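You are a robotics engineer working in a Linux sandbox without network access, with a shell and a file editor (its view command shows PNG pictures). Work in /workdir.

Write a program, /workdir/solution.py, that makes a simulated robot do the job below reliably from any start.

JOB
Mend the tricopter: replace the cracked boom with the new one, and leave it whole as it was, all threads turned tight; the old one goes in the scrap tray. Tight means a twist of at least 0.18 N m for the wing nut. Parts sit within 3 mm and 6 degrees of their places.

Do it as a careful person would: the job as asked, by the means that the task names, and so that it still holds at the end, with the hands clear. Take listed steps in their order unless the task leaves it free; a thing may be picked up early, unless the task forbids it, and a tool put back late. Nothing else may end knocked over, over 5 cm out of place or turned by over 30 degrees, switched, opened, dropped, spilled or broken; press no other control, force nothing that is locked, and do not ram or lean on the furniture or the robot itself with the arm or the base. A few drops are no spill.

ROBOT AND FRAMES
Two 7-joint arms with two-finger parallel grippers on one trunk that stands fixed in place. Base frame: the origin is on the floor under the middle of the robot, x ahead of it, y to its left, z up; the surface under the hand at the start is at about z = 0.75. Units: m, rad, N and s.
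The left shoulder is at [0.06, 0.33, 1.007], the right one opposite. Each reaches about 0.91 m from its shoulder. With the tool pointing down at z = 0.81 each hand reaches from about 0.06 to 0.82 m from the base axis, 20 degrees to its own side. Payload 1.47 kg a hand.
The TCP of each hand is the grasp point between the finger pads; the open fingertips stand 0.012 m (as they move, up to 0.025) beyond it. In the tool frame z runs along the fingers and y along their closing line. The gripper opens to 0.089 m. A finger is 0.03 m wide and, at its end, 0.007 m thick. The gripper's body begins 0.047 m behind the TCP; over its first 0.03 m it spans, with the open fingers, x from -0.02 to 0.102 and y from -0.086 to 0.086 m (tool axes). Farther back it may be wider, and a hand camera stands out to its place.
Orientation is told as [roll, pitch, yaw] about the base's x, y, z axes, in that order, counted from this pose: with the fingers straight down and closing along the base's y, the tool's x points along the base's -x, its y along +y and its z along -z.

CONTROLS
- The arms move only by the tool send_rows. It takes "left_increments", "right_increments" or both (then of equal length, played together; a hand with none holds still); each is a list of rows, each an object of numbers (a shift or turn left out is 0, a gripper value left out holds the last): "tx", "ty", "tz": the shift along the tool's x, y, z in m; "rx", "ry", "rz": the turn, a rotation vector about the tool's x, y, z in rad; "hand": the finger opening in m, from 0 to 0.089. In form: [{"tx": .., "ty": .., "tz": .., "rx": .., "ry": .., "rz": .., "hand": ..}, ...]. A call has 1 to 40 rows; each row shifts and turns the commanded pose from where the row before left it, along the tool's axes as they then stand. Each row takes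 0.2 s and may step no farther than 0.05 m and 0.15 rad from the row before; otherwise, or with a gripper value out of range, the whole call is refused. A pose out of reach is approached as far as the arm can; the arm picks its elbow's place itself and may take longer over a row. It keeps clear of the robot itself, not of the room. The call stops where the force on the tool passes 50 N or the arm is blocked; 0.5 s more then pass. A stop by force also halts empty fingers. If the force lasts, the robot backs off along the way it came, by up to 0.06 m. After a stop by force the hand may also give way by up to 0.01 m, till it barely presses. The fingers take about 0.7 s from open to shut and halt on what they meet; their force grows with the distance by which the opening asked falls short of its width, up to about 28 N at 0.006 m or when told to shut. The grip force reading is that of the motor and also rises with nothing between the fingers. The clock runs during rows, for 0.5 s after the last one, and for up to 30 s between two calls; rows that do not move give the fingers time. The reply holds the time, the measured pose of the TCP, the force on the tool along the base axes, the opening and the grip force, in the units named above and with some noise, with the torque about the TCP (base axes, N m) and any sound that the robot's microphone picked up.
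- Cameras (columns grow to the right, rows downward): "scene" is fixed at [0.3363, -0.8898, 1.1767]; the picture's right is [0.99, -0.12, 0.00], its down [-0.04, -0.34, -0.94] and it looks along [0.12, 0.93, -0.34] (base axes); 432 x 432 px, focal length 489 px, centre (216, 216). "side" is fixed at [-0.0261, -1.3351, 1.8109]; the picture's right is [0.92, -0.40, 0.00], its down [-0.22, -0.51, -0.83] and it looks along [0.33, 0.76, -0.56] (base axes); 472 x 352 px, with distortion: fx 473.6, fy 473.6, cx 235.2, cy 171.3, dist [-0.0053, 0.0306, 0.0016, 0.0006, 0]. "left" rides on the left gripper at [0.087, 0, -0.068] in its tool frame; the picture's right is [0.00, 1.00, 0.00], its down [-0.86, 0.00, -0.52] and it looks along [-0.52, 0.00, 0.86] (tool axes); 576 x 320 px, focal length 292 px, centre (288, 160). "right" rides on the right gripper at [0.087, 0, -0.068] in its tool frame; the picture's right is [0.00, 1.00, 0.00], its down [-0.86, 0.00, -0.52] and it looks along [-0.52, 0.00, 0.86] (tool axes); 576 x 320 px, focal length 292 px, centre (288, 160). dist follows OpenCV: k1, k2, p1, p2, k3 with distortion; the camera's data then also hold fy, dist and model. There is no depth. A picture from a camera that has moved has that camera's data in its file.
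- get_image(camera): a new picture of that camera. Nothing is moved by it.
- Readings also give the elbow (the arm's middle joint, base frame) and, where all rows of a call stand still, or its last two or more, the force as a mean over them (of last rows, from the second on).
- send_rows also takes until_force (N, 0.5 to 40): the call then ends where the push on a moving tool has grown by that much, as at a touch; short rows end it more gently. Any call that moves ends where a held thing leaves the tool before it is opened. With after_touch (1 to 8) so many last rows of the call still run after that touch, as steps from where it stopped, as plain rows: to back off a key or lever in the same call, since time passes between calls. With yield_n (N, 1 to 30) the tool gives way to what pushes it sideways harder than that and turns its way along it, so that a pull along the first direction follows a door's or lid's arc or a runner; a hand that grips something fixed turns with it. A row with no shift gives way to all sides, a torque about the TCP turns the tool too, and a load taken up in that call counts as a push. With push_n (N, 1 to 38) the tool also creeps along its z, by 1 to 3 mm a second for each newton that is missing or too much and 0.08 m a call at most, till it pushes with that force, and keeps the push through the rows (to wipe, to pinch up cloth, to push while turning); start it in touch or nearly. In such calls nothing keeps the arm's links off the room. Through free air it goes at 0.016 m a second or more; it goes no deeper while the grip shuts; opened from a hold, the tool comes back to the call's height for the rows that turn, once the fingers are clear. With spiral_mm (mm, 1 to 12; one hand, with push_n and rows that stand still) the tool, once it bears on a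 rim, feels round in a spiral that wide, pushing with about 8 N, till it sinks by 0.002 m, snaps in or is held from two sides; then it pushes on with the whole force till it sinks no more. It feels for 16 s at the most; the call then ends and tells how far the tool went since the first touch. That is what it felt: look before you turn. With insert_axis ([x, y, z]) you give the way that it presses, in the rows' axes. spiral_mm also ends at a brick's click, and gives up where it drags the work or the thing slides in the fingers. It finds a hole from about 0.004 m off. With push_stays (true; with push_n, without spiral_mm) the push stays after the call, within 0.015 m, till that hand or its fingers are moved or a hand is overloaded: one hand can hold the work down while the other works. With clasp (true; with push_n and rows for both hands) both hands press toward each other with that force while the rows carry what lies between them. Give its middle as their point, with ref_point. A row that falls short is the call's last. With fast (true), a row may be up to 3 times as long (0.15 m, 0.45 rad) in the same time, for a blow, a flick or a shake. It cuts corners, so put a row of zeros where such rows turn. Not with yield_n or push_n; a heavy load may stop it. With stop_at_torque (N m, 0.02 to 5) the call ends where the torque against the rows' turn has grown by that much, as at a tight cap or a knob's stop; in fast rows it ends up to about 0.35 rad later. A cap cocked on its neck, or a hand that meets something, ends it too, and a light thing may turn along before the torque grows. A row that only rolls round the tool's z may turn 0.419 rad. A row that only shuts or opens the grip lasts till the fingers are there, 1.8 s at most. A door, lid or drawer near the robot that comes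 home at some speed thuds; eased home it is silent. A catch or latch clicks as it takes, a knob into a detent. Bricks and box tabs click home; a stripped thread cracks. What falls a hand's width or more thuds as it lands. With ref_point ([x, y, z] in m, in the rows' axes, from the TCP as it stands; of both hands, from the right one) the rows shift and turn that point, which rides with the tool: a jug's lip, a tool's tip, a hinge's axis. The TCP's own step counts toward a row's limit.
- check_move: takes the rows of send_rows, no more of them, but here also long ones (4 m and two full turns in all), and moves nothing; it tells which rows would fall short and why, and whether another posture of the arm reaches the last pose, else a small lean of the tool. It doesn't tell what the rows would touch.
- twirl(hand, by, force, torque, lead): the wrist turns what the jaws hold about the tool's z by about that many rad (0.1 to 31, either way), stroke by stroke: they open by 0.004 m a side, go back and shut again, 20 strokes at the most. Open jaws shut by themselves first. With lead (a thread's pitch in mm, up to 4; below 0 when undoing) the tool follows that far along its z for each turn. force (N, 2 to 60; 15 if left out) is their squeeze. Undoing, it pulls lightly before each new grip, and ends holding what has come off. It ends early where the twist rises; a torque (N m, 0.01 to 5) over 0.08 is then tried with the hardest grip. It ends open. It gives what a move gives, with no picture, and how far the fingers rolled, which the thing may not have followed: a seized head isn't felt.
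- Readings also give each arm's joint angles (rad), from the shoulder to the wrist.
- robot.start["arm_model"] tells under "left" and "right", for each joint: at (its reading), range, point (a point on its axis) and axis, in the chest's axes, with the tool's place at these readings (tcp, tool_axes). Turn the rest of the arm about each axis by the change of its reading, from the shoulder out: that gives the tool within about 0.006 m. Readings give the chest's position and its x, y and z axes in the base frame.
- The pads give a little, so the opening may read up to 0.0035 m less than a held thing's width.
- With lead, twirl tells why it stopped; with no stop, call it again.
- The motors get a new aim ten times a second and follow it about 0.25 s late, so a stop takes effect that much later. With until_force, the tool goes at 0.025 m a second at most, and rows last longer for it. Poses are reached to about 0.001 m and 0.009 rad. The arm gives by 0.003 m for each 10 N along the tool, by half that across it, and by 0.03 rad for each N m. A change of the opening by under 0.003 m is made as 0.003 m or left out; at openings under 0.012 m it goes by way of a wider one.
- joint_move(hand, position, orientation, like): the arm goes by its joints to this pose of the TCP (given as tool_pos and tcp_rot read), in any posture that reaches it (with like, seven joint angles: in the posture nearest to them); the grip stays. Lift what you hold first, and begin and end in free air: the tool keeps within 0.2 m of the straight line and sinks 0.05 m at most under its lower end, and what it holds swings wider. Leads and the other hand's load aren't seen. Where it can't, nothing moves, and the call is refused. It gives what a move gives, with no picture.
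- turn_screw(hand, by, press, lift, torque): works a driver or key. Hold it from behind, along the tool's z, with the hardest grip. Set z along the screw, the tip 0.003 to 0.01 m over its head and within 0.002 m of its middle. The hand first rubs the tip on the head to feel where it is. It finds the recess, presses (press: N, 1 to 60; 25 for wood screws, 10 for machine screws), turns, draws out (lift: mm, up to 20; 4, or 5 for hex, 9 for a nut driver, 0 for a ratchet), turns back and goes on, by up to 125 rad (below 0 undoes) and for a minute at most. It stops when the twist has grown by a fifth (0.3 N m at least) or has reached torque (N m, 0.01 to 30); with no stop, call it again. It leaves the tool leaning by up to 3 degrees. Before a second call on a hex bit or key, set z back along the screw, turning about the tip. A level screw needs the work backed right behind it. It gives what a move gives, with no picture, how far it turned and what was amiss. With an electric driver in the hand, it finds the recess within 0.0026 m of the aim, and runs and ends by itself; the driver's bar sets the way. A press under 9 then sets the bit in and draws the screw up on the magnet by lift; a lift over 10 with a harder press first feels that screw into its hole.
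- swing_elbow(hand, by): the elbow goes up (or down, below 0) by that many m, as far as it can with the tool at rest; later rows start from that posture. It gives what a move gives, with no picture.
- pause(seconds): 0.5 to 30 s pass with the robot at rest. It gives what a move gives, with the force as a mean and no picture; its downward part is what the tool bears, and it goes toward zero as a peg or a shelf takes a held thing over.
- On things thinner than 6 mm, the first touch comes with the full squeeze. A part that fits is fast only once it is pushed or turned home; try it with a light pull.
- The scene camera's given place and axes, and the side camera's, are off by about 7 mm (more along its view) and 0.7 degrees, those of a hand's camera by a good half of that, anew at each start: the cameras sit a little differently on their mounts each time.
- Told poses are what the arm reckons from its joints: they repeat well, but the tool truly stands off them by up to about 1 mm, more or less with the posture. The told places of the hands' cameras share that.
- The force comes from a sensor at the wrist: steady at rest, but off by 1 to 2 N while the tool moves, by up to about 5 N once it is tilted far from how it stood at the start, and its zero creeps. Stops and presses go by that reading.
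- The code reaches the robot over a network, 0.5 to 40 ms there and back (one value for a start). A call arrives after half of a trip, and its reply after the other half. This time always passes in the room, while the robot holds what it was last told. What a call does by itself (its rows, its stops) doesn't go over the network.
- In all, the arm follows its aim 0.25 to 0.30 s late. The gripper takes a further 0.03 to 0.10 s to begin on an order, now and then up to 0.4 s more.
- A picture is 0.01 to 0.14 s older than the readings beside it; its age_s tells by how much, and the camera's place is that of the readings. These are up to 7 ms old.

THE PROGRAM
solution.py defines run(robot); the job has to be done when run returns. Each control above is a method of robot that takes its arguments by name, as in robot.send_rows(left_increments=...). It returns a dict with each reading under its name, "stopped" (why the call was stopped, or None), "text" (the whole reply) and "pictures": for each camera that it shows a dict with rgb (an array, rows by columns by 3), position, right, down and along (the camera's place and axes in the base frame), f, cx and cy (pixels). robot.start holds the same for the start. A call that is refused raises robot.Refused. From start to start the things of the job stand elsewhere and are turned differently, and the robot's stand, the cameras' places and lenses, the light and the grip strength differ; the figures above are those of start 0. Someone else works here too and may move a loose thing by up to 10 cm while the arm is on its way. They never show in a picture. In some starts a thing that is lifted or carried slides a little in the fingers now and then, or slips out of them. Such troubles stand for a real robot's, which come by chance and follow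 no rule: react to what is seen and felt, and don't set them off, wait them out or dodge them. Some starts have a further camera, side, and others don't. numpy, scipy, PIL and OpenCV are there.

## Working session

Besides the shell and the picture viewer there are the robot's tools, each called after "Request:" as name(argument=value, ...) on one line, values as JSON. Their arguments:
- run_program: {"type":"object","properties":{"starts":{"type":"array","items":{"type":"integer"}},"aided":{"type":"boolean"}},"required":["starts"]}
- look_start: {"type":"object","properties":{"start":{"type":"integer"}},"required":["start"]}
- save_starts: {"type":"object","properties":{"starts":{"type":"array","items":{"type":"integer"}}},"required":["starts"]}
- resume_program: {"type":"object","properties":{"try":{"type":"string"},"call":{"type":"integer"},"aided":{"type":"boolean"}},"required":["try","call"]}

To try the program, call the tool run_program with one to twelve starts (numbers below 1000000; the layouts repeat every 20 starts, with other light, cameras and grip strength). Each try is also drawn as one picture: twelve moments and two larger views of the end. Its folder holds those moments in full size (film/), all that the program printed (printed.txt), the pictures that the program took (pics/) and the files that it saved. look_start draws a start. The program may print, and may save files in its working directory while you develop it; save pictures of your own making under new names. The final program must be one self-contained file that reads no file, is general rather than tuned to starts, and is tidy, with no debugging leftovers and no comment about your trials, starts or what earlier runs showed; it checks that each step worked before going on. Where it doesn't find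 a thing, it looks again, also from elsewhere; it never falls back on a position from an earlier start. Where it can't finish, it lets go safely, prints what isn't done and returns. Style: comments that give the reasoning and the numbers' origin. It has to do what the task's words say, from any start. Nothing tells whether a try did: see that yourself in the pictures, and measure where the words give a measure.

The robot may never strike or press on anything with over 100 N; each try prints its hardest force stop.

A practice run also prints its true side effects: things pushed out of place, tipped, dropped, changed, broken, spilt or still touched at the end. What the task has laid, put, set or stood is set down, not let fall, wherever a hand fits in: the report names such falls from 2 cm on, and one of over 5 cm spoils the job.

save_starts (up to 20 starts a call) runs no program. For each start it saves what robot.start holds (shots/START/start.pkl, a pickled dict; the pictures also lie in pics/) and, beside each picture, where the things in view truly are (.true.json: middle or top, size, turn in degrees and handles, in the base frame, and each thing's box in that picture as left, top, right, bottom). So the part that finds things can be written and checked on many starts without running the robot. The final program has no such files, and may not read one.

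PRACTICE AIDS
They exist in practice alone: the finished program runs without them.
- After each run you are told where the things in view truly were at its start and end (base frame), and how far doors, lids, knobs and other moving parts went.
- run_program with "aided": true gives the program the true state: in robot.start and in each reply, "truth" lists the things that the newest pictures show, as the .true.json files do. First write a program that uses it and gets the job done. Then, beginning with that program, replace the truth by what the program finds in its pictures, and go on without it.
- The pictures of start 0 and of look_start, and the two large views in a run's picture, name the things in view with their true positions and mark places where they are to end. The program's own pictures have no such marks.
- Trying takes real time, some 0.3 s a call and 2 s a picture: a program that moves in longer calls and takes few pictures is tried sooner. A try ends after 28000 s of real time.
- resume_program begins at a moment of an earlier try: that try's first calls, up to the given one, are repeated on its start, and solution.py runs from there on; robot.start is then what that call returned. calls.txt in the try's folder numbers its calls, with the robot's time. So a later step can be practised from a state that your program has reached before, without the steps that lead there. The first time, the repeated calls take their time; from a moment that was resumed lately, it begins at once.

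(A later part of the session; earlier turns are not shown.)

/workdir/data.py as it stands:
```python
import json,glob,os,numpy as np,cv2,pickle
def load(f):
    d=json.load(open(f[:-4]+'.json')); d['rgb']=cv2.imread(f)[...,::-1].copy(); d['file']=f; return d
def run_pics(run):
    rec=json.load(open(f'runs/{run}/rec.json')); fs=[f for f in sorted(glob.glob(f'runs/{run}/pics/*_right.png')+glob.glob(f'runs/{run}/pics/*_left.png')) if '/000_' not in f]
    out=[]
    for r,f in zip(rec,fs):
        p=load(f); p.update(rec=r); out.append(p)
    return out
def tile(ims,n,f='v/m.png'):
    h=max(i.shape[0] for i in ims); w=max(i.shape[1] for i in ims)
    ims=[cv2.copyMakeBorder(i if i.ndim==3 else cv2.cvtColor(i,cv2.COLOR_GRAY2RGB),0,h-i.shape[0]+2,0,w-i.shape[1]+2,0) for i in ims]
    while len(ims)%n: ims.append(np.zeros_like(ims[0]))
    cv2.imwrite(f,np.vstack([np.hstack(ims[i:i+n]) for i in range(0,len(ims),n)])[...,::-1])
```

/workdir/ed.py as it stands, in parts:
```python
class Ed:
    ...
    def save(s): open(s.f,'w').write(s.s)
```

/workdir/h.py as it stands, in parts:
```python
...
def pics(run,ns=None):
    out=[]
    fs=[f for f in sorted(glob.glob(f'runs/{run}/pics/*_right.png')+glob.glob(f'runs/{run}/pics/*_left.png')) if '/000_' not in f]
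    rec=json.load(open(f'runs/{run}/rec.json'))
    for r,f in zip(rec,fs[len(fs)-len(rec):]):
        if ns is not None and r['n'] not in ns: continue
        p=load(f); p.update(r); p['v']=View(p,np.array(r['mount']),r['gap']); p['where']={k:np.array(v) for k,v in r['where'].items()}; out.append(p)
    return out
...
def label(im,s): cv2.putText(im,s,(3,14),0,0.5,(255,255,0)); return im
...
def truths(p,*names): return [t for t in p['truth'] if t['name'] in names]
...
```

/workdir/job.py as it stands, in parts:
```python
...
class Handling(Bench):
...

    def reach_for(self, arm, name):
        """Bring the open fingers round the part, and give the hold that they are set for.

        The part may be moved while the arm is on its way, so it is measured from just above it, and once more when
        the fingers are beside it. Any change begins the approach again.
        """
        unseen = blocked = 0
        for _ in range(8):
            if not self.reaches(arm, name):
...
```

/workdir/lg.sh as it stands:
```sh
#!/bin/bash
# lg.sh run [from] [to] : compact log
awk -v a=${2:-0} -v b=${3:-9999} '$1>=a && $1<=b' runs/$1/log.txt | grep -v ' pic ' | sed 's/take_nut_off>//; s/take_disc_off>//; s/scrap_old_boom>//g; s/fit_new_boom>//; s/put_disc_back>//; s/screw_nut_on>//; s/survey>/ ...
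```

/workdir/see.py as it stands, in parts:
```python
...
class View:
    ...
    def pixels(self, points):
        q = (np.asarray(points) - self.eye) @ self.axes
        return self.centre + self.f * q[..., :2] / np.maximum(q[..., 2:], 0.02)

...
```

```bash
cd /workdir && grep -n -E "INJECTED|PRINT" runs/050_start72/log.txt | cut -c1-130; n=$(grep INJECTED runs/050_start72/log.txt | awk '{print $1}'); W=210 ./lg.sh 050_start72 $n $((n+80)) | sed 's/fetch>//; s/reach_for/rf/'
```

```text
96: 91   155 PRINT Trying again: the part slipped out of the fingers
142:130   211 INJECTED old boom
143:130   211 PRINT Trying again: it slipped out of the fingers (injected)
211:196   322 PRINT Trying again: the part slipped out of the fingers
293:276   435 PRINT Trying again: the new boom is not in its seat
297:281   445 PRINT While clearing the hands: the part slipped out of the fingers
315:296   463 PRINT Trying again: the new boom had been moved
444:411   663 PRINT Trying again: the wing nut will not stand
523:481   799 PRINT Trying again: the wing nut will not stand
567:521   871 PRINT Trying again: the part slipped out of the fingers
601:552   922 PRINT Trying again: the part slipped out of the fingers
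670:615  1036 PRINT Trying again: the part slipped out of the fingers
683:627  1053 PRINT Trying again: the part slipped out of the fingers
711:652  1095 PRINT Trying again: the part slipped out of the fingers
795:726  1240 PRINT Trying again: the wing nut will not stand
877:799  1380 PRINT Trying again: the wing nut will not stand
904:824  1422 PRINT Trying again: the part slipped out of the fingers
907:828  1426 PRINT Not done: screw the wing nut on; turn the clamp disc as it was; tighten the wing nut; check the tricopter
130 211 r across_tray 4 p [0.6163,-0.1071,0.8351] y -1.15 q7 -1.461 F [0.08,0.39,-0.09] T 0.0 g 0.0 
130 211 INJECTED old boom
130 211 PRINT Trying again: it slipped out of the fingers (injected)
132 214 r recover 1 p [0.6163,-0.1071,0.8351] y -1.15 q7 -1.461 F [0.1,0.38,-0.07] T 0.0 g 0.03 
133 215 r recover 3 p [0.6163,-0.1067,0.8855] y -1.15 q7 -1.478 F [-0.1,0.4,-0.1] T -0.02 g 0.03 
135 216 r rf 1 p [0.6159,-0.1064,0.8563] y -1.15 q7 -1.468 F [-0.2,0.4,0.2] T -0.01 g 0.036 
136 216 spy old boom None truth [ 0.6102 -0.0546 0.783 ] tilt 8 z [0.749,0.816]
137 218 r rf>sight>search>around 2 p [0.6157,-0.107,0.8755] y -1.15 q7 -1.475 F [0.2,0.1,0.1] T -0.01 g 0.036 
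138 220 r rf>sight>search>around 6 p [0.6006,-0.1049,0.9605] y -0.419 q7 -2.183 F [0.2,-0.1,0.2] T -0.01 g 0.0804 
140 220 spy old boom None truth [ 0.6102 -0.0546 0.783 ] tilt 8 z [0.749,0.816]
141 224 r rf>sight>search>around 12 p [0.6273,-0.0946,0.9607] y -1.971 q7 -0.7 F [0.2,0.3,0.4] T 0.0 g 0.0804 
143 225 spy old boom None truth [ 0.6102 -0.0546 0.783 ] tilt 8 z [0.749,0.816]
144 228 r rf>sight>search>around 12 p [0.6373,-0.1216,0.9601] y 2.71 q7 0.78 F [0.1,0.4,-0.1] T -0.01 g 0.0804 
146 229 spy old boom None truth [ 0.6102 -0.0546 0.783 ] tilt 8 z [0.749,0.816]
147 233 r rf>sight>search>around 12 p [0.6108,-0.1319,0.9608] y 1.162 q7 2.267 F [0.2,0.1,0.0] T 0.0 g 0.0804 
149 234 spy old boom None truth [ 0.6102 -0.0546 0.783 ] tilt 8 z [0.749,0.816]
150 240 r rf>sight>search>rescue 25 p [0.6026,-0.0936,0.8551] y -1.743 q7 -0.862 F [0.0,0.1,0.0] T 0.0 g 0.026 
152 243 r rf>sight>search>rescue 4 p [0.6027,-0.0938,0.8553] y -1.747 q7 -0.86 F [-0.03,0.17,-0.12] T -0.01 g 0.026 
153 246 r rf>sight>search>rescue 14 p [0.6029,-0.0941,0.7902] y -1.747 q7 -0.836 F [-0.1,0.0,0.0] T 0.0 g 0.026 
154 248 r rf>sight>search>rescue 4 p [0.603,-0.0941,0.7903] y -1.747 q7 -0.836 F [-0.04,0.2,0.0] T 0.01 g 0.012 
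155 249 r rf>sight>search>rescue 5 p [0.6029,-0.0933,0.7985] y -1.747 q7 -0.84 F [0.0,0.1,-0.2] T 0.0 g 0.012 
156 250 r rf>sight>search>rescue 4 p [0.6027,-0.0934,0.7982] y -1.747 q7 -0.84 F [-0.12,0.06,-0.51] T 0.0 g 0.012 
157 254 r rf>sight>search>rescue 15 p [0.6028,-0.0934,0.8705] y -1.747 q7 -0.864 F [-0.1,0.0,-0.5] T 0.0 g 0.012 
158 257 r rf>sight>search>rescue 11 p [0.3429,-0.0935,0.8697] y -1.747 q7 -0.794 F [-0.1,0.1,-0.7] T 0.0 g 0.012 
160 266 r rf>sight>search>rescue 40 p [0.3439,-0.0927,0.7881] y -1.749 q7 -0.653 F [-0.5,0.8,3.6] T -0.04 g 0.012 
161 270 r rf>sight>search>rescue 11 p [0.3439,-0.0922,0.779] y -1.747 q7 -0.637 F [-0.3,0.7,0.5] T 0.0 g 0.012 STOP stopped in row 11 (right hand): the forc
162 270 r rf>sight>search>rescue 1 p [0.3433,-0.0932,0.7791] y -1.747 q7 -0.641 F [-0.19,0.31,0.13] T 0.0 g 0.026 
162 270 rescue old boom True
163 272 r rf>sight>search>around 7 p [0.3435,-0.0935,0.8748] y -1.747 q7 -0.796 F [-0.1,0.3,-0.3] T -0.01 g 0.026 
164 275 r rf>sight>search>around 12 p [0.3203,-0.1085,0.9602] y -0.122 q7 -2.379 F [-0.2,0.1,-0.2] T -0.01 g 0.0797 
166 276 spy old boom (([ 0.3509,-0.0513, 0.7501]),-100.5,(1.0)) err [-0.3 -0.9] -0.5 tilt 0 z [0.749,0.798]
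167 279 r rf 12 p [0.3417,-0.1023,0.8553] y -1.754 q7 -0.801 F [0.2,0.4,0.2] T -0.01 g 0.036 
169 280 spy old boom (([ 0.3516,-0.0502, 0.7501]),-100.5,(1.0)) err [0.4 0.2] -0.5 tilt 0 z [0.749,0.798]
170 281 r rf 2 p [0.3418,-0.1014,0.8282] y -1.751 q7 -0.773 F [-0.1,0.3,0.0] T 0.0 g 0.036 
171 282 r rf 1 p [0.3427,-0.1007,0.8282] y -1.76 q7 -0.764 F [-0.2,0.2,0.0] T 0.0 g 0.036 
172 285 r rf 11 p [0.3423,-0.1003,0.7794] y -1.76 q7 -0.672 F [-0.1,0.2,0.0] T 0.0 g 0.036 
173 285 spy old boom (([ 0.3519,-0.0498, 0.7501]),-100.2,(1.0)) err [0.8 0.6] -0.2 tilt 0 z [0.749,0.798]
174 286 r fetch 1 p [0.3423,-0.1003,0.7794] y -1.76 q7 -0.672 F [-0.03,0.27,0.11] T 0.0 g 0.012 
174 286 inside old boom [-51.2644 0. -29.515 ] -3.469446951953614e-17
175 288 r lift 8 p [0.3428,-0.1,0.8353] y -1.759 q7 -0.77 F [-0.1,0.4,-0.6] T -0.01 g 0.012 
176 291 r across_tray 12 p [0.4279,0.1854,0.8365] y 3.065 q7 1.169 F [0.1,0.4,-0.5] T 0.0 g 0.012 
178 292 spy tray (([0.4519,0.1801,0.7501]),85.1,(1.0)) err [-1.1 0.1] 0.1 tilt 0 z [0.75,0.78]
179 295 r scrap_old_boom 12 p [0.4532,0.1866,0.8362] y -1.656 q7 -0.321 F [-0.1,0.5,-0.7] T 0.0 g 0.012 
181 302 r set_down 26 p [0.4533,0.1873,0.7833] y -1.658 q7 -0.497 F [-0.3,-0.2,0.3] T 0.01 g 0.012 STOP stopped in row 25 (right hand): the forc
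182 303 r set_down 1 p [0.4534,0.1873,0.7833] y -1.658 q7 -0.497 F [-0.15,0.21,0.13] T 0.0 g 0.036 
183 305 r across_tray 7 p [0.4536,0.1869,0.8757] y -1.656 q7 -0.506 F [-0.1,0.1,-0.1] T -0.01 g 0.036 
184 308 r across_tray 12 p [0.4216,0.1821,0.8753] y 3.058 q7 1.002 F [-0.1,0.3,-0.1] T -0.01 g 0.036 
186 309 spy tray (([0.4531,0.1801,0.7501]),85.1,(1.0)) err [0.1 0.1] 0.1 tilt 0 z [0.75,0.78]
187 309 check every row is in reach
188 314 r rf 21 p [0.3722,-0.2831,0.8545] y -0.351 q7 -2.461 F [-0.3,0.4,-0.1] T -0.01 g 0.036 
190 314 spy new boom (([ 0.3242,-0.2639, 0.7501]),-20.8,(1.0)) err [-0.2 0.1] 0.2 tilt 0 z [0.749,0.798]
191 316 r rf 2 p [0.3724,-0.2823,0.8282] y -0.362 q7 -2.463 F [-0.2,0.4,0.1] T 0.0 g 0.036 
192 318 r rf 11 p [0.3726,-0.2824,0.7788] y -0.363 q7 -2.541 F [-0.2,0.4,0.2] T 0.0 g 0.036 
193 318 spy new boom (([ 0.3241,-0.2637, 0.7501]),-20.9,(1.0)) err [-0.3 0.3] 0.1 tilt 0 z [0.749,0.798]
194 319 r rf 1 p [0.3714,-0.282,0.779] y -0.361 q7 -2.536 F [-0.2,0.4,0.0] T -0.01 g 0.036 
195 320 r fetch 1 p [0.3714,-0.282,0.779] y -0.361 q7 -2.536 F [-0.2,0.37,-0.03] T 0.0 g 0.012 
195 320 inside new boom [-50.6922 0. -28.8586] -6.071532165918825e-17
196 322 r lift 8 p [0.3716,-0.282,0.8339] y -0.363 q7 -2.457 F [-0.1,0.2,0.0] T -0.01 g 0.0 STOP stopped in row 8 (right hand): the held 
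196 322 PRINT Trying again: the part slipped out of the fingers
198 324 r recover 1 p [0.3716,-0.282,0.834] y -0.361 q7 -2.457 F [-0.13,0.23,-0.02] T 0.0 g 0.03 
199 326 r recover 3 p [0.3708,-0.2824,0.885] y -0.361 q7 -2.436 F [-0.1,0.2,-0.1] T -0.01 g 0.03 
201 328 r rf 1 p [0.3713,-0.2823,0.8552] y -0.363 q7 -2.445 F [-0.1,0.4,0.2] T 0.0 g 0.036 
202 328 spy new boom (([ 0.3155,-0.2621, 0.7501]),-19.2,(1.0)) err [-0.2 -0.2] -0.2 tilt 0 z [0.749,0.798]
203 329 r rf 2 p [0.3636,-0.2792,0.828] y -0.34 q7 -2.461 F [-0.2,0.2,0.0] T 0.0 g 0.036 
204 332 r rf 11 p [0.3636,-0.279,0.7793] y -0.334 q7 -2.532 F [-0.1,0.4,0.2] T -0.01 g 0.036 
205 332 spy new boom (([ 0.3151,-0.2619, 0.7501]),-19.1,(1.0)) err [-0.6 0.1] -0.1 tilt 0 z [0.749,0.798]
206 333 r fetch 1 p [0.3636,-0.279,0.7793] y -0.334 q7 -2.532 F [-0.2,0.3,0.2] T 0.0 g 0.012 
206 333 inside new boom [-51.4334 0. -29.1586] 1.0375814790686277e-16
207 335 r lift 8 p [0.3635,-0.2795,0.8358] y -0.334 q7 -2.466 F [0.0,0.2,-0.6] T -0.01 g 0.012 
208 338 r over_hub 13 p [0.6247,-0.1164,0.8351] y -0.978 q7 -1.967 F [-0.1,0.3,-0.3] T -0.01 g 0.012 
210 339 hub [ 0.5903 -0.0675 0.7501] -56.8 err [-0.2 0. ] 0.2 tilt 0 z [0.75,0.788]
```

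```bash
cd /workdir && W=230 ./lg.sh 050_start72 325 560 | grep -E "spy wing|PRINT|stand_up|fetch [0-9]|level" | sed 's/start_nut>//; s/fetch>//; s/reach_for/rf/; s/STOP stopped in row/STOP/; s/ F \[[^]]*\] T [^ ]*//; s/Q \[.*\]//' | cut -c1-130 | head -90
```

```text
329 507 r fetch 1 p [0.5492,-0.3353,0.7758] y 3.126 q7 -0.106 g 0.0556 
343 530 spy wing nut (([ 0.601 ,-0.2356, 0.7631]),51.4,(-0.51)) err [ 7. -5.6] -0.6 tilt 119 z [0.745,0.769]
347 538 r fetch 10 p [0.5847,-0.2227,0.7756] y -0.674 q7 -2.154 g 0.0349 
348 540 r stand_up>lift 9 p [0.5843,-0.2227,0.8434] y -0.674 q7 -2.183 g 0.0349  
349 543 r stand_up 11 p [0.5802,-0.2948,0.8433] y -2.087 q7 -0.983 g 0.0349  
351 545 r stand_up 4 p [0.58,-0.2948,0.8258] y -2.091 q7 -1.862 g 0.0349  
352 553 r stand_up 40 p [0.58,-0.295,0.7798] y -2.093 q7 -1.972 g 0.0349  STOP 38 (right hand): the forc
353 554 r stand_up 1 p [0.58,-0.295,0.7798] y -2.093 q7 -1.972 g 0.058  
354 556 r stand_up 7 p [0.5664,-0.318,0.8422] y -2.093 q7 -1.868 g 0.058  
355 558 r stand_up 4 p [0.5795,-0.2947,0.8852] y -2.089 q7 -0.97 g 0.058  
356 558 spy wing nut (([ 0.5739,-0.3053, 0.7631]),-29.7,(-0.51)) err [ -6.1 -10.3] -0.7 tilt 90 z [0.75,0.766]
358 559 spy wing nut (([ 0.5739,-0.3053, 0.7631]),-29.7,(-0.51)) err [ -6.1 -10.3] -0.7 tilt 90 z [0.75,0.766]
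361 566 r fetch 10 p [0.5843,-0.2871,0.7753] y -2.089 q7 -0.937 g 0.0349 
362 568 r stand_up>lift 9 p [0.5844,-0.2873,0.844] y -2.089 q7 -0.948 g 0.0349  
363 569 r stand_up 1 p [0.5849,-0.2949,0.8441] y -2.21 q7 -0.845 g 0.0349  
364 570 r stand_up 4 p [0.5848,-0.2944,0.8257] y -2.203 q7 -1.778 g 0.0349  
365 578 r stand_up 40 p [0.585,-0.2944,0.7825] y -2.202 q7 -1.892 g 0.0349  STOP 34 (right hand): the forc
366 579 r stand_up 1 p [0.585,-0.2943,0.7825] y -2.202 q7 -1.892 g 0.0575  
367 581 r stand_up 7 p [0.5694,-0.3166,0.8442] y -2.204 q7 -1.787 g 0.0575  
368 582 r stand_up 5 p [0.5853,-0.2953,0.8845] y -2.213 q7 -0.813 g 0.0575  
369 582 spy wing nut (([ 0.5892,-0.2933, 0.7631]),-28.6,(-0.51)) err [-3.8 -9.3] 7.4 tilt 119 z [0.745,0.769]
371 584 spy wing nut (([ 0.5886,-0.2925, 0.7631]),-29.7,(-0.51)) err [-4.4 -8.5] 6.3 tilt 119 z [0.745,0.769]
376 592 r fetch 10 p [0.5996,-0.2753,0.7749] y -2.096 q7 -0.848 g 0.0356 
377 594 r stand_up>lift 9 p [0.5992,-0.2748,0.843] y -2.096 q7 -0.873 g 0.0356  
378 595 r stand_up 1 p [0.5999,-0.2949,0.8429] y -2.191 q7 -0.822 g 0.0356  
379 597 r stand_up 4 p [0.5998,-0.2952,0.8251] y -2.187 q7 -1.662 g 0.0356  
380 605 r stand_up 40 p [0.6003,-0.2952,0.7789] y -2.187 q7 -1.74 g 0.0356  STOP 38 (right hand): the forc
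381 606 r stand_up 1 p [0.6003,-0.2952,0.7789] y -2.187 q7 -1.74 g 0.058  
382 608 r stand_up 7 p [0.5845,-0.3173,0.8415] y -2.189 q7 -1.696 g 0.058  
383 609 r stand_up 4 p [0.5994,-0.2956,0.8851] y -2.192 q7 -0.805 g 0.058  
384 609 spy wing nut (([ 0.5931,-0.3027, 0.7581]),-40.0,(0.0)) err [-6.9 -7.7] 1.0 tilt 90 z [0.75,0.766]
386 611 spy wing nut (([ 0.5922,-0.3036, 0.7631]),-39.4,(-0.51)) err [-7.8 -8.6] 1.6 tilt 90 z [0.75,0.766]
390 620 r fetch 10 p [0.6053,-0.2876,0.7753] y -2.26 q7 -0.677 g 0.0349 
391 622 r stand_up>lift 9 p [0.6057,-0.2866,0.8435] y -2.26 q7 -0.707 g 0.0349  
392 623 r stand_up 1 p [0.6048,-0.2942,0.8434] y -2.22 q7 -0.761 g 0.0349  
393 625 r stand_up 4 p [0.6053,-0.2947,0.8254] y -2.215 q7 -1.552 g 0.0349  
394 632 r stand_up 40 p [0.6055,-0.2943,0.782] y -2.216 q7 -1.606 g 0.0349  STOP 34 (right hand): the forc
395 633 r stand_up 1 p [0.6055,-0.2943,0.782] y -2.216 q7 -1.606 g 0.0575  
396 635 r stand_up 7 p [0.5893,-0.3157,0.8439] y -2.216 q7 -1.6 g 0.0575  
397 637 r stand_up 4 p [0.6043,-0.2952,0.8854] y -2.216 q7 -0.747 g 0.0575  
398 637 spy wing nut (([ 0.6067,-0.2922, 0.7631]),-37.7,(-0.51)) err [-6.3 -7.2] 0.3 tilt 119 z [0.745,0.769]
400 639 spy wing nut (([ 0.6066,-0.2916, 0.7631]),-37.1,(-0.51)) err [-6.4 -6.6] 0.9 tilt 119 z [0.745,0.769]
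403 646 r fetch 10 p [0.6188,-0.2755,0.7748] y -2.22 q7 -0.635 g 0.0349 
404 648 r stand_up>lift 9 p [0.6188,-0.2754,0.8433] y -2.22 q7 -0.675 g 0.0349  
405 649 r stand_up 1 p [0.6193,-0.2949,0.8432] y -2.197 q7 -0.742 g 0.0349  
406 650 r stand_up 4 p [0.6194,-0.2957,0.8251] y -2.192 q7 -1.417 g 0.0349  
407 658 r stand_up 40 p [0.6201,-0.2949,0.7796] y -2.192 q7 -1.445 g 0.0349  STOP 36 (right hand): the forc
408 659 r stand_up 1 p [0.6201,-0.2949,0.7797] y -2.192 q7 -1.445 g 0.058  
409 661 r stand_up 7 p [0.6038,-0.3164,0.8418] y -2.192 q7 -1.466 g 0.058  
410 663 r stand_up 4 p [0.6198,-0.2958,0.8855] y -2.197 q7 -0.733 g 0.058  
411 663 spy wing nut (([ 0.6129,-0.303 , 0.7581]),-39.4,(0.0)) err [-8.1 -8. ] -3.4 tilt 90 z [0.75,0.766]
411 663 PRINT Trying again: the wing nut will not stand
415 667 spy wing nut (([ 0.6129,-0.3044, 0.7631]),-38.5,(-0.51)) err [-8.1 -9.4] -2.5 tilt 90 z [0.75,0.766]
418 675 r fetch 10 p [0.6255,-0.2882,0.7748] y -2.246 q7 -0.614 g 0.0351 
419 677 r stand_up>lift 9 p [0.6251,-0.2876,0.8426] y -2.245 q7 -0.656 g 0.0351  
420 678 r stand_up 1 p [0.6254,-0.2948,0.8427] y -2.217 q7 -0.696 g 0.0351  
421 680 r stand_up 4 p [0.625,-0.295,0.825] y -2.222 q7 -1.299 g 0.0349  
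422 687 r stand_up 40 p [0.625,-0.2942,0.782] y -2.222 q7 -1.318 g 0.0349  STOP 34 (right hand): the forc
423 688 r stand_up 1 p [0.625,-0.2942,0.782] y -2.222 q7 -1.318 g 0.0575  
424 690 r stand_up 7 p [0.6084,-0.3154,0.8436] y -2.22 q7 -1.347 g 0.0575  
425 691 r stand_up 4 p [0.6241,-0.2953,0.8858] y -2.218 q7 -0.684 g 0.0575  
426 691 spy wing nut (([ 0.6272,-0.2915, 0.7631]),-35.2,(-0.51)) err [-5.8 -8.5] 0.8 tilt 119 z [0.745,0.769]
428 694 spy wing nut (([ 0.6272,-0.2905, 0.7631]),-35.2,(-0.51)) err [-5.8 -7.5] 0.8 tilt 119 z [0.745,0.769]
432 701 r fetch 10 p [0.6394,-0.2732,0.7751] y -2.19 q7 -0.611 g 0.0349 
433 704 r stand_up>lift 9 p [0.639,-0.273,0.8428] y -2.19 q7 -0.653 g 0.0349  
434 705 r stand_up 1 p [0.635,-0.2893,0.843] y -2.199 q7 -0.677 g 0.0349  
435 707 r stand_up 4 p [0.6349,-0.2893,0.8252] y -2.197 q7 -1.18 g 0.0349  
436 715 r stand_up 40 p [0.6352,-0.2886,0.7799] y -2.199 q7 -1.196 g 0.0349  STOP 38 (right hand): the forc
437 717 r stand_up 1 p [0.6348,-0.2896,0.7799] y -2.197 q7 -1.197 g 0.058  
438 719 r stand_up 7 p [0.6194,-0.311,0.8422] y -2.197 q7 -1.225 g 0.058  
439 720 r stand_up 5 p [0.6349,-0.2918,0.8847] y -2.196 q7 -0.672 g 0.058  
440 720 spy wing nut (([ 0.6289,-0.2986, 0.7631]),-32.9,(-0.51)) err [-6.1 -9.6] 3.1 tilt 90 z [0.75,0.766]
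442 722 spy wing nut (([ 0.6289,-0.2986, 0.7631]),-32.9,(-0.51)) err [-6.1 -9.6] 3.1 tilt 90 z [0.75,0.766]
447 731 r fetch 10 p [0.6401,-0.2812,0.7753] y -2.147 q7 -0.634 g 0.0351 
448 733 r stand_up>lift 9 p [0.6397,-0.2809,0.8436] y -2.147 q7 -0.681 g 0.0351  
449 734 r stand_up 1 p [0.6346,-0.2902,0.8433] y -2.206 q7 -0.644 g 0.0351  
450 736 r stand_up 4 p [0.6352,-0.2902,0.8258] y -2.209 q7 -1.096 g 0.0351  
451 743 r stand_up 40 p [0.6349,-0.2898,0.782] y -2.208 q7 -1.108 g 0.0351  STOP 35 (right hand): the forc
452 744 r stand_up 1 p [0.6349,-0.2897,0.782] y -2.208 q7 -1.108 g 0.0575  
453 746 r stand_up 7 p [0.6188,-0.3113,0.8438] y -2.208 q7 -1.14 g 0.0575  
454 748 r stand_up 5 p [0.6352,-0.2908,0.8854] y -2.213 q7 -0.632 g 0.0575  
455 748 spy wing nut (([ 0.6359,-0.288 , 0.7631]),-40.0,(-0.51)) err [-6.1 -8. ] -1.0 tilt 119 z [0.745,0.769]
457 750 spy wing nut (([ 0.6362,-0.2873, 0.7631]),-40.0,(-0.51)) err [-5.8 -7.3] -1.0 tilt 119 z [0.745,0.769]
460 757 r fetch 10 p [0.6496,-0.2717,0.7751] y -2.27 q7 -0.489 g 0.0349 
461 759 r stand_up>lift 9 p [0.6494,-0.2718,0.8437] y -2.27 q7 -0.532 g 0.0349  
462 760 r stand_up 1 p [0.6394,-0.2893,0.8435] y -2.192 q7 -0.621 g 0.0349  
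463 761 r stand_up 4 p [0.6402,-0.2894,0.8255] y -2.189 q7 -1.047 g 0.0349  
464 769 r stand_up 40 p [0.6403,-0.2905,0.7794] y -2.19 q7 -1.058 g 0.0349  STOP 38 (right hand): the forc
465 770 r stand_up 1 p [0.6403,-0.2904,0.7794] y -2.19 q7 -1.058 g 0.058  
466 772 r stand_up 7 p [0.6245,-0.3114,0.8421] y -2.19 q7 -1.087 g 0.058  
```

```bash
cd /workdir && W=230 ./lg.sh 050_start72 481 660 | grep -E "spy wing|PRINT|stand_up|fetch [0-9]|level|held" | sed 's/start_nut>//; s/fetch>//; s/reach_for/rf/; s/STOP stopped in row/STOP/; s/ F \[[^]]*\] T [^ ]*//; s/Q \[.*\]//' | grep -vE "stand_up (1|4|5|7) p" | cut -c1-125 | head -70; cat h.py
```

```text
481 799 spy wing nut (([ 0.6397,-0.2868, 0.7631]),-42.3,(-0.51)) err [-7.3 -6.8] -5.3 tilt 119 z [0.745,0.769]
481 799 PRINT Trying again: the wing nut will not stand
487 805 spy wing nut (([ 0.6403,-0.2864, 0.7631]),-41.1,(-0.51)) err [-6.7 -6.4] -4.1 tilt 119 z [0.745,0.769]
492 813 r fetch 10 p [0.6539,-0.2701,0.7758] y -2.295 q7 -0.431 g 0.0356 
493 816 r stand_up>lift 9 p [0.6541,-0.2703,0.8433] y -2.295 q7 -0.464 g 0.0356  
496 826 r stand_up 40 p [0.6405,-0.2893,0.78] y -2.198 q7 -0.963 g 0.0351  STOP 38 (right hand): the forc
500 830 spy wing nut (([ 0.6339,-0.2998, 0.7631]),-33.4,(-0.51)) err [-7.1 -9.8] -1.4 tilt 90 z [0.75,0.766]
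502 833 spy wing nut (([ 0.6339,-0.3 , 0.7631]),-33.4,(-0.51)) err [ -7.1 -10. ] -1.4 tilt 90 z [0.75,0.766]
506 840 r fetch 10 p [0.6447,-0.2824,0.7752] y -2.154 q7 -0.555 g 0.0351 
507 843 r stand_up>lift 9 p [0.6457,-0.2831,0.8434] y -2.156 q7 -0.597 g 0.0351  
510 853 r stand_up 40 p [0.6407,-0.2888,0.7816] y -2.21 q7 -0.92 g 0.0351  STOP 35 (right hand): the forc
514 858 spy wing nut (([ 0.6418,-0.2847, 0.7581]),-39.4,(0.0)) err [-6.2 -5.7] -4.4 tilt 119 z [0.745,0.769]
516 860 spy wing nut (([ 0.643 ,-0.2865, 0.7631]),-33.4,(-0.51)) err [-5. -7.5] 1.6 tilt 119 z [0.745,0.769]
520 869 r fetch 10 p [0.6549,-0.2692,0.7751] y -2.154 q7 -0.531 g 0.0351 
521 871 r stand_up>lift 9 p [0.6551,-0.2695,0.8175] y -2.154 q7 -0.548 g 0.0  STOP 6 (right hand): the held 
521 871 PRINT Trying again: the part slipped out of the fingers
527 876 spy wing nut (([ 0.639 ,-0.2913, 0.7631]),-40.0,(-0.51)) err [-8. -9.3] -0.0 tilt 90 z [0.75,0.766]
529 878 spy wing nut (([ 0.639 ,-0.2903, 0.7631]),-40.0,(-0.51)) err [-8. -8.3] -0.0 tilt 90 z [0.75,0.766]
534 886 r fetch 10 p [0.6518,-0.275,0.775] y -2.267 q7 -0.431 g 0.0349 
535 889 r stand_up>lift 9 p [0.6514,-0.2752,0.8432] y -2.267 q7 -0.48 g 0.0349  
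538 899 r stand_up 40 p [0.6405,-0.2894,0.7814] y -2.193 q7 -0.888 g 0.0349  STOP 35 (right hand): the forc
542 905 spy wing nut (([ 0.6416,-0.2854, 0.7581]),-40.0,(0.0)) err [-6.4 -5.4] -4.0 tilt 119 z [0.745,0.769]
544 906 spy wing nut (([ 0.6425,-0.2864, 0.7631]),-34.6,(-0.51)) err [-5.5 -6.4] 1.4 tilt 119 z [0.745,0.769]
548 915 r fetch 10 p [0.6544,-0.2695,0.7749] y -2.171 q7 -0.485 g 0.0349 
549 918 r stand_up>lift 9 p [0.6545,-0.2694,0.843] y -2.171 q7 -0.536 g 0.0349  
552 922 r stand_up 40 p [0.6404,-0.2891,0.8131] y -2.185 q7 -0.85 g 0.0  STOP 4 (right hand): the held 
552 922 PRINT Trying again: the part slipped out of the fingers
559 934 spy wing nut None truth [ 0.659 -0.263 0.757] tilt 119 z [0.745,0.769]
562 936 spy wing nut None truth [ 0.659 -0.263 0.757] tilt 119 z [0.745,0.769]
565 942 spy wing nut (([ 0.654 ,-0.2719, 0.7631]),-28.0,(-0.51)) err [-5. -8.9] -1.0 tilt 119 z [0.745,0.769]
568 947 spy wing nut (([ 0.6542,-0.2714, 0.7631]),-28.0,(-0.51)) err [-4.8 -8.4] -1.0 tilt 119 z [0.745,0.769]
571 954 r fetch 10 p [0.6639,-0.2538,0.775] y -2.065 q7 -0.934 g 0.0349 
572 956 r stand_up>lift 9 p [0.6634,-0.2539,0.8438] y -2.065 q7 -0.935 g 0.0349  
573 957 r stand_up 2 p [0.6394,-0.2907,0.8435] y -2.163 q7 -0.904 g 0.0349  
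575 966 r stand_up 40 p [0.6398,-0.291,0.779] y -2.171 q7 -1.714 g 0.0349  STOP 38 (right hand): the forc
579 971 spy wing nut (([ 0.6336,-0.3016, 0.7631]),-32.9,(-0.51)) err [ -6.4 -10.6] 1.1 tilt 90 z [0.75,0.766]
581 973 spy wing nut (([ 0.6336,-0.3011, 0.7631]),-32.3,(-0.51)) err [ -6.4 -10.1] 1.7 tilt 90 z [0.75,0.766]
585 982 r fetch 10 p [0.6449,-0.284,0.7752] y -2.134 q7 -0.881 g 0.0349 
586 984 r stand_up>lift 9 p [0.6442,-0.2839,0.8436] y -2.134 q7 -0.89 g 0.0349  
589 994 r stand_up 40 p [0.6402,-0.2894,0.7814] y -2.206 q7 -1.621 g 0.0349  STOP 34 (right hand): the forc
593 998 spy wing nut (([ 0.642 ,-0.2871, 0.7631]),-37.7,(-0.51)) err [-6. -7.1] 0.3 tilt 119 z [0.745,0.769]
595 1000 spy wing nut (([ 0.6418,-0.2864, 0.7631]),-37.7,(-0.51)) err [-6.2 -6.4] 0.3 tilt 119 z [0.745,0.769]
599 1008 r fetch 10 p [0.6542,-0.2697,0.7752] y -2.228 q7 -0.723 g 0.0349 
600 1010 r stand_up>lift 9 p [0.6548,-0.2696,0.8435] y -2.228 q7 -0.738 g 0.0349  
603 1020 r stand_up 40 p [0.6404,-0.2897,0.7809] y -2.189 q7 -1.546 g 0.0349  STOP 35 (right hand): the forc
607 1025 spy wing nut (([ 0.6353,-0.3006, 0.7631]),-28.6,(-0.51)) err [ -5.7 -10.6] 6.4 tilt 90 z [0.75,0.766]
609 1026 spy wing nut (([ 0.6342,-0.2999, 0.7631]),-33.2,(-0.51)) err [-6.8 -9.9] 1.8 tilt 90 z [0.75,0.766]
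614 1034 r fetch 10 p [0.6458,-0.283,0.7748] y -2.145 q7 -0.784 g 0.0351 
615 1036 r stand_up>lift 9 p [0.6454,-0.2834,0.8051] y -2.143 q7 -0.794 g 0.0  STOP 5 (right hand): the held 
615 1036 PRINT Trying again: the part slipped out of the fingers
621 1042 spy wing nut (([ 0.6401,-0.2897, 0.7631]),-36.6,(-0.51)) err [-5.9 -7.7] -5.6 tilt 119 z [0.745,0.769]
623 1044 spy wing nut (([ 0.6407,-0.2896, 0.7631]),-34.8,(-0.51)) err [-5.3 -7.6] -3.8 tilt 119 z [0.745,0.769]
626 1051 r fetch 10 p [0.6523,-0.2727,0.7753] y -2.182 q7 -0.735 g 0.0351 
627 1053 r stand_up>lift 9 p [0.6531,-0.273,0.8227] y -2.183 q7 -0.749 g 0.0  STOP 7 (right hand): the held 
627 1053 PRINT Trying again: the part slipped out of the fingers
633 1058 spy wing nut (([ 0.6516,-0.2781, 0.7631]),-40.0,(-0.51)) err [-5.4 -7.1] 2.0 tilt 119 z [0.745,0.769]
635 1060 spy wing nut (([ 0.651 ,-0.2776, 0.7631]),-40.6,(-0.51)) err [-6. -6.6] 1.4 tilt 119 z [0.745,0.769]
638 1066 r fetch 10 p [0.6642,-0.2619,0.7753] y -2.278 q7 -0.634 g 0.0351 
639 1069 r stand_up>lift 9 p [0.6639,-0.2622,0.8439] y -2.278 q7 -0.653 g 0.0351  
640 1070 r stand_up 2 p [0.6396,-0.2895,0.8438] y -2.184 q7 -0.789 g 0.0351  
642 1079 r stand_up 40 p [0.6399,-0.2901,0.7797] y -2.182 q7 -1.496 g 0.0351  STOP 37 (right hand): the forc
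646 1084 spy wing nut (([ 0.6329,-0.2991, 0.7631]),-35.7,(-0.51)) err [-7.1 -9.1] 0.3 tilt 90 z [0.75,0.766]
648 1086 spy wing nut (([ 0.6329,-0.2994, 0.7631]),-35.7,(-0.51)) err [-7.1 -9.4] 0.3 tilt 90 z [0.75,0.766]
651 1093 r fetch 10 p [0.6448,-0.2825,0.7751] y -2.19 q7 -0.712 g 0.0349 
652 1095 r stand_up>lift 9 p [0.6448,-0.2827,0.8385] y -2.19 q7 -0.738 g 0.0  STOP 9 (right hand): the held 
652 1095 PRINT Trying again: the part slipped out of the fingers
658 1101 spy wing nut (([ 0.6513,-0.2731, 0.7631]),-40.0,(-0.51)) err [-6.7 -7.1] -1.0 tilt 119 z [0.745,0.769]
660 1103 spy wing nut (([ 0.6518,-0.2723, 0.7631]),-40.0,(-0.51)) err [-6.2 -6.3] -1.0 tilt 119 z [0.745,0.769]
import json,glob,os,sys,time,pickle,numpy as np,cv2
from data import load,tile
exec(open('see.py').read()+open('arm.py').read()+open('job.py').read())
np.set_printoptions(suppress=True,linewidth=200,precision=4)
def pics(run,ns=None):
    out=[]
    fs=[f for f in sorted(glob.glob(f'runs/{run}/pics/*_right.png')+glob.glob(f'runs/{run}/pics/*_left.png')) if '/000_' not in f]
    rec=json.load(open(f'runs/{run}/rec.json'))
    for r,f in zip(rec,fs[len(fs)-len(rec):]):
        if ns is not None and r['n'] not in ns: continue
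        p=load(f); p.update(r); p['v']=View(p,np.array(r['mount']),r['gap']); p['where']={k:np.array(v) for k,v in r['where'].items()}; out.append(p)
    return out
def draw(im,v,T,parts,col=(0,255,255)):
    for c in parts:
        uv,h=v.hull(place(T,c)); cv2.polylines(im,[(uv[h]*16).astype(np.int32)],True,col,1,cv2.LINE_AA,4)
def label(im,s): cv2.putText(im,s,(3,14),0,0.5,(255,255,0)); return im
def classes(v):
    im=np.zeros(v.table.shape+(3,),np.uint8)+np.uint8([0,0,255])
    for k,c in (('table',(0,110,0)),('dark',(40,40,40)),('pale',(200,200,200)),('wood',(230,200,100)),('orange',(255,120,0)),('red',(255,0,0)),('purple',(150,0,200)),('glare',(255,255,255))): im[getattr(v,k)]=c
    return im
def tpose(t):
    y=math.radians(t['yaw']); c=np.array(t['centre']); n=t['name']
    if n=='tricopter hub': return frame(at(c+0.02975*heading(y+math.pi/2),0.75),y-math.pi/6)
    if 'boom' in n: return frame(at(c-0.0585*heading(y),0.75),y)
    return frame(at(c,t['foot_top_z'][0]),y)
def truths(p,*names): return [t for t in p['truth'] if t['name'] in names]
def err(T,G,per=2*math.pi): d=G[:3,:3].T@(origin(T)-origin(G))*1000; return np.array([d[0],d[1],math.degrees(wrap(yaw_of(T)-yaw_of(G),per))]).round(1)
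def startpics():
    for i in range(20):
        S=pickle.load(open(f'shots/{i}/start.pkl','rb'))
        tr=json.load(open(glob.glob(f'shots/{i}/pics/*scene.true.json')[0])); tr=tr if isinstance(tr,list) else tr['things']
        for side in('right','left'):
            p=dict(S['pictures'][side]); p.update(v=View(p,np.zeros(6),0.089),truth=tr,n=i,side=side,tag='start'); yield p
def allpics(pat='02[1-9]_*'):
    for d in sorted(glob.glob('runs/'+pat)):
        if os.path.exists(d+'/rec.json'):
            for p in pics(d[5:]): p['run']=d[5:]; yield p
```

```bash
cd /workdir && grep -n "^def \|^class " see.py | head -80; sed -n '/^def standing_nuts/,/^def find_tray/p' see.py | head -130
```

```text
30:def wrap(angle, period=2 * math.pi):
34:def heading(yaw):
38:def at(p, z):
43:def apart(a, b):
48:def frame(p, yaw=0.0, pitch=0.0, roll=0.0):
55:def turned(yaw):
59:def place(T, points):
63:def origin(T):
67:def yaw_of(T):
71:def angles(T):
76:def upright(T):
80:def inverted(T):
84:def shifted(T, shift):
88:def raised(T, z):
92:def relative(A, B):
96:def turn_between(A, B):
100:def nudged(T, x):
109:def box(xs, ys, zs):
113:def ring(radius, z, n, x=0.0, phase=0.0):
118:def drum(radius, zs, n=16, x=0.0, phase=0.0):
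122:def prism(base, shift):
175:def seat(hub, k=0):
180:def stick(first, last):
185:def lying_boom(side):
190:def standing_nuts(p):
194:def inverted_nuts(p):
199:def lying_nuts(p):
206:def fingertip(gap):
224:def distances(a, b=None):
233:def cheapest(cost, z):
238:def depth(mask):
243:def morph(mask, kind, size):
247:def blobs(mask, least):
253:def local_mean(layer, mask, sigma, default):
261:class View:
400:class Evidence:
419:def climb(score, start, steps, rounds, move=nudged):
436:def best_of(fits):
440:def solve(misses, x):
447:def dark_dots(view, near):
467:def match_dots(view, near):
489:def orange_spots(view, z):
499:def find_disc(view, z, prior=None):
512:def boom_score(view):
524:def boom_nudged(T, x):
531:def boom_quality(view, T):
542:def find_booms(view, z, wanted):
566:def find_rivet(view, T):
594:def fit_boom(view, T):
604:def cracked(view, T):
609:def taken(view, T):
618:def plate_edges(view, T, reach):
650:def fit_hub(view, T):
668:def find_hub(view, z, prior=None):
700:def find_tray(view, z, prior=None):
719:def greyness(view):
727:def nut_picture(view, T, corner, size):
746:def fit_nut(view, grey, seeds):
764:def nut_quality(view, z, overlap, T):
781:def find_nut(view, z, prior, wanted):
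807:def relief(pieces, points):
818:def carve(views, masks, points, floor):
838:def sticks_through(bodies, views, masks):
853:def pinch_for(spots, widest, points, floor, play=0.0065):
def standing_nuts(p):
    return [frame(p, yaw) for yaw in np.arange(12) * math.pi / 12]


def inverted_nuts(p):
    """The wings' tops are flat enough for the nut to stand on them."""
    return [T @ frame((0, 0, 0.022), roll=math.pi) for T in standing_nuts(p)]


def lying_nuts(p):
    """A fallen nut lies on its body, level or rolled 20 degrees onto a wing, or tips to 120 degrees onto both."""
    on_side = frame((0, -0.011, 0.008), roll=-math.pi / 2)
    rests = [on_side @ turned(roll) for roll in (0, 0.35, -0.35)] + [frame((0, -0.011, 0.013), roll=-2.11)]
    return [frame(p, yaw) @ rest for yaw in np.arange(18) * math.pi / 9 for rest in rests]


def fingertip(gap):
    """How far the fingertips stand beyond the TCP. They move on an arc: 12 mm when open, 25 mm when nearly shut."""
    swing = 0.0355 - (0.089 - gap) / 2
    return math.sqrt(0.055 ** 2 - swing ** 2) - 0.030


# ================================================================ pictures

# A hand camera's place and axes (right, down, along) in the tool frame, from the robot's description.
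CAMERA_PLACE = np.array([0.087, 0.0, -0.068])
CAMERA_AXES = np.array([[0.0, 1.0, 0.0], [-0.8559, 0.0, -0.5172], [-0.5172, 0.0, 0.8559]]).T
CLIPPED = 249       # with the grain, a channel this near to 255 is overexposed

# A plan of all that the two arms reach, in cells of 5 mm.
CELL = 0.005
GRID = np.stack(np.meshgrid(np.arange(0.1, 1.05, CELL), np.arange(-0.8, 0.7, CELL), [0.0], indexing='ij'), -1)[:, :, 0]


def distances(a, b=None):
    """For each cell of the plan, the distance to the point a, or to the line from a to b."""
    offset = GRID - at(a, 0)
    if b is not None:
        way = at(b - a, 0)
        offset = offset - np.clip(offset @ way / max(way @ way, 1e-9), 0, 1)[..., None] * way
    return np.linalg.norm(offset, axis=2)


def cheapest(cost, z):
    """The point at height z over the plan's cell with the least cost."""
    return at(GRID[np.unravel_index(cost.argmin(), cost.shape)], z)


def depth(mask):
    """For each cell of the plan, how far it lies inside the mask."""
    return cv2.distanceTransform(np.pad(mask, 1).astype(np.uint8), cv2.DIST_L2, 5)[1:-1, 1:-1] * CELL


def morph(mask, kind, size):
    return cv2.morphologyEx(mask.astype(np.uint8), kind, np.ones((size, size))) > 0


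def blobs(mask, least):
    """Pixels of each connected patch that has at least so many."""
    n, labels, stats, _ = cv2.connectedComponentsWithStats(mask.astype(np.uint8))
    return [np.argwhere(labels == i)[:, ::-1] for i in range(1, n) if stats[i, cv2.CC_STAT_AREA] >= least]


def local_mean(layer, mask, sigma, default):
    """Mean of the masked pixels round each pixel; the default where there are none. Done at 1/8 size for speed."""
    def spread(a):
        small = cv2.resize(np.float32(a), None, fx=0.125, fy=0.125, interpolation=cv2.INTER_AREA)
        return cv2.resize(cv2.GaussianBlur(small, (0, 0), sigma / 8), layer.shape[::-1])
    return (spread(layer * mask) + 0.01 * default) / (spread(mask) + 0.01)


class View:
    """One picture of a hand camera: its geometry, and its pixels sorted by colour into masks."""

    def __init__(self, picture, mount, gap):
        self.f = picture['f']
        self.centre = np.array([picture['cx'], picture['cy']])
        self.told = np.array(picture['position']), np.array([picture[k] for k in ('right', 'down', 'along')]).T
        self.remount(mount)
        rgb = np.array(picture['rgb'], np.float32)
        self.open = ~self.fingers(gap, rgb.shape[:2])
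        blown = rgb[..., 0] >= CLIPPED
        self.glare = blown & (rgb[..., 1] >= CLIPPED)
        self.norm, self.washed_out = self.balance(rgb, blown)
        self.classify(blown)

    def remount(self, mount):
        """Correct the told camera by the shift and the turn (three numbers each) with which it sits on its mount."""
        p, axes = self.told
        self.eye = p + axes @ mount[:3]
        self.axes = axes @ Rotation.from_rotvec(mount[3:]).as_matrix()

    def fingers(self, gap, shape):
        """Mask of the hand's own fingers: a slim tip and a thicker root each, with 3 mm to spare."""
        mask = np.zeros(shape, np.uint8)
        inner, tip = gap / 2 - 0.003, fingertip(gap)
        for s in (-1, 1):
            for part in (box((-0.018, 0.018), (s * inner, s * (inner + 0.021)), (-0.04, tip + 0.003)),
                         box((-0.018, 0.018), (s * inner, s * (inner + 0.036)), (-0.045, tip - 0.03))):
                q = (part - CAMERA_PLACE) @ CAMERA_AXES
                uv = self.centre + self.f * q[:, :2] / q[:, 2:]
                cv2.fillConvexPoly(mask, cv2.convexHull(uv.astype(np.int32)), 1)
        return mask > 0

    def balance(self, rgb, blown):
        """Take out the colour cast and the uneven light, with the green table top as the grey card.

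        The table comes out as (0.83, 1, 0.92), which leaves steel and paper about neutral. Also gives the share
        of the picture in which the light is too strong for colours to be told apart.
        """
        r, g, b = rgb.transpose(2, 0, 1)
        greenish = (g > r) & (g > 1.05 * b) & (g > 50) & (g < CLIPPED)
        tint = np.float32([0.87, 1.0, 0.81])            # the table's green under a lamp, if too little of it shows
        if greenish.sum() > 2000:
            tint = np.median(rgb[greenish] / g[greenish, None], 0)
        # On the table, green clips first; it is restored from red.
        g[:] = np.where((g >= CLIPPED) & ~blown, np.maximum(g, r / tint[0]), g)
        cloth = (abs(r - tint[0] * g) < 0.06 * g) & (abs(b - tint[2] * g) < 0.06 * g) & (g > 50) & self.open
        light = local_mean(g, cloth, 40, np.median(g[cloth]) if cloth.any() else 155)
        norm = rgb / (light[..., None] * tint * np.float32([1.2, 1.0, 1.09]))
        return norm, np.mean(light * tint[0] > 0.85 * CLIPPED)

    def classify(self, blown):
        """Sort the pixels. Each limit lies about midway between the two materials that it parts.

        Tray, disc and wood are all warm colours and differ in hue, which runs from 0 (red) to 1 (yellow).
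        Where red is clipped, a colour reads yellower and paler than it is, so the limits are wider there.
        """
        r, g, b = cv2.GaussianBlur(self.norm, (0, 0), 0.7).transpose(2, 0, 1) + 0.01
        yellowish = blown & (b < 0.85 * g)
```

```bash
cd /workdir && sed -n '/^def greyness/,/^def relief/p' see.py; sed -n '/^NUT/,/^$/p' see.py | head -20; cat > a30.py <<'EOF'
from h import *
from PIL import Image
ims=[]
for p in pics('050_start72',[343,356,358,369,384,386,411,415]):
    t=truths(p,'wing nut')[0]; v=p['v']; uv=v.pixels(np.array([t['centre']]))[0].astype(int)
    im=np.array(p['rgb'])[max(0,uv[1]-45):uv[1]+45,max(0,uv[0]-60):uv[0]+60]
    im=cv2.resize(im,(360,270),interpolation=cv2.INTER_CUBIC)
    ims.append(label(im,f"{p['n']} tilt {t['tilt']}"))
Image.fromarray(np.vstack([np.hstack(ims[:4]),np.hstack(ims[4:])])).save('v/m.png')
EOF
python3 a30.py
```

```text
def greyness(view):
    """From 0 to 1: how much each pixel looks like steel, being neither green nor warm, or else very bright."""
    r, g, b = view.norm.transpose(2, 0, 1) + 0.01
    grey = np.clip(np.minimum(1.25 - 1.5 * (g - r) / g / 0.167, (0.68 - (r - b) / r) / 0.4), 0, 1)
    bright = np.clip((np.minimum(r * 1.2, b * 1.09) - 1.25) / 0.15, 0, 1)
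    return np.maximum(np.maximum(grey * ~view.wood, bright) * ~view.purple, view.glare) * view.open


def nut_picture(view, T, corner, size):
    """Which pixels of a square cut-out the nut would make grey at pose T; drawn at three times the size.

    Steel is a mirror. A face that throws the view up into the room, or onto the nut itself, looks grey. One that
    throws it down looks as green as the table.
    """
    canvas = np.zeros((3 * size, 3 * size), np.uint8)
    eye = (view.eye - origin(T)) @ T[:3, :3]
    for solid in sorted(NUT_SOLIDS, key=lambda s: -np.linalg.norm(s[0][0].mean(0) - eye)):
        for face, normal in solid:
            ray = face[0] - eye
            if ray @ normal < 0:
                skyward = (ray - 2 * (ray @ normal) * normal) @ T[2, :3] > 0
                inward = normal[0] * face[0, 0] < -0.003 and upright(T)
                uv = (view.pixels(place(T, face)) - corner) * 3 + 1
                cv2.fillConvexPoly(canvas, np.round(uv * 16).astype(np.int32), 255 * int(skyward or inward), shift=4)
    return cv2.resize(canvas, (size, size), interpolation=cv2.INTER_AREA) / 255


def fit_nut(view, grey, seeds):
    """The pose near one of the seeds whose drawing is most like the picture, as (overlap from 0 to 1, pose)."""
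    uv = np.vstack([view.pixels(place(T, NUT)) for T in seeds])
    corner, size = np.floor(uv.min(0) - 12).astype(int), min(200, int(np.ptp(uv, axis=0).max()) + 24)
    seen = cv2.warpAffine(grey, np.float32([[1, 0, -corner[0]], [0, 1, -corner[1]]]), (size, size))

    def score(T):                                       # the squared difference, less its constant part
        drawn = cv2.GaussianBlur(nut_picture(view, T, corner, size), (0, 0), 0.8)
        return float((drawn * (2 * seen - drawn)).sum())
    fits = [climb(score, T, (0.002, 0.002, 0.15), 2) for T in sorted(seeds, key=score)[-max(3, len(seeds) // 12):]]
    _, T = climb(score, best_of(fits), (0.0005, 0.0005, 0.04), 3)
    uv, hull = view.hull(place(T, NUT))
    near = cv2.fillConvexPoly(np.zeros((size, size), np.uint8), (uv[hull] - corner).astype(np.int32), 1)
    drawn = nut_picture(view, T, corner, size)
    either = np.maximum(drawn, seen) * morph(near, cv2.MORPH_DILATE, 7)
    return np.minimum(drawn, seen).sum() / max(1.0, either.sum()), T


def nut_quality(view, z, overlap, T):
    """A fit's overlap, cut down where the rest does not agree: the nut is whole, on bare table and not black.

    If it stands on either end, its dark bore has to show. Of two equally good fits, the upright one wins.
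    """
    around = at(place(T, (0, 0, 0.011)), z + 0.01) + ring(0.024, 0, 24)
    faces = [NUT_SOLIDS[0][1][0]] if upright(T) else [solid[0][0] for solid in NUT_SOLIDS]
    if view.share(view.open, place(T, NUT)) < 0.9 or view.on_table(around) < 0.65 or \
            view.filled(view.dark, T, faces) > 0.45:
        return 0.0
    if upright(T) or inverted(T):
        rings = [place(T, ring(r, 0.0115 * upright(T), 16)) for r in (0.0062, 0.002)]
        rim, bore = (np.median(view.sample(view.norm[..., 1], view.pixels(points))) for points in rings)
        overlap -= 0.17 * (bore > 0.8 * rim) + 0.05 * inverted(T)
    return overlap


def find_nut(view, z, prior, wanted):
    """The nut's pose on the table, in any of its rests: at the prior, or else where wanted(point) holds; or None."""
    grey = greyness(view)

    def rated(seeds):
        overlap, T = fit_nut(view, grey, seeds)
        return nut_quality(view, z, overlap, T), T
    if prior is not None:
        fits = [rated([prior]), rated(inverted_nuts(at(origin(prior), z)))]
        if max(quality for quality, _ in fits) > 0.68:
            return best_of(fits)
    fits = [(0.62, None)]
    for blob in blobs(morph((grey > 0.6) & (view.norm[..., 1] > 0.45), cv2.MORPH_CLOSE, 3), 25):
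        points = view.onto(blob, z + 0.012)
        middle = at(np.median(points, 0), z)
        if 0.012 < np.ptp(points, axis=0).max() < 0.05 and wanted(middle) and \
                view.on_table(middle + ring(0.03, 0.01, 24)) > 0.55:
            under_top = at(np.median(view.onto(blob, z + 0.021), 0), z)
            fits += [rated(standing_nuts(middle)), rated(lying_nuts(middle)), rated(inverted_nuts(under_top))]
    return best_of(fits)


# ================================================================ finding a grip on a part in any pose
# A part that has fallen onto or against something fits none of the poses above. Then four views from all round
# give its rough body, and a pinch is sought for which the fingers find room.

def relief(pieces, points):
NUT_SOLIDS = [prism(ring(0.0083, 0, 12), 0.0115 * UP)] + \
    [prism(WING * (side, 1, 1), np.array([0, 0.004, 0])) for side in (-1, 1)]
NUT = np.vstack([face for solid in NUT_SOLIDS for face, _ in solid[:2]])
```

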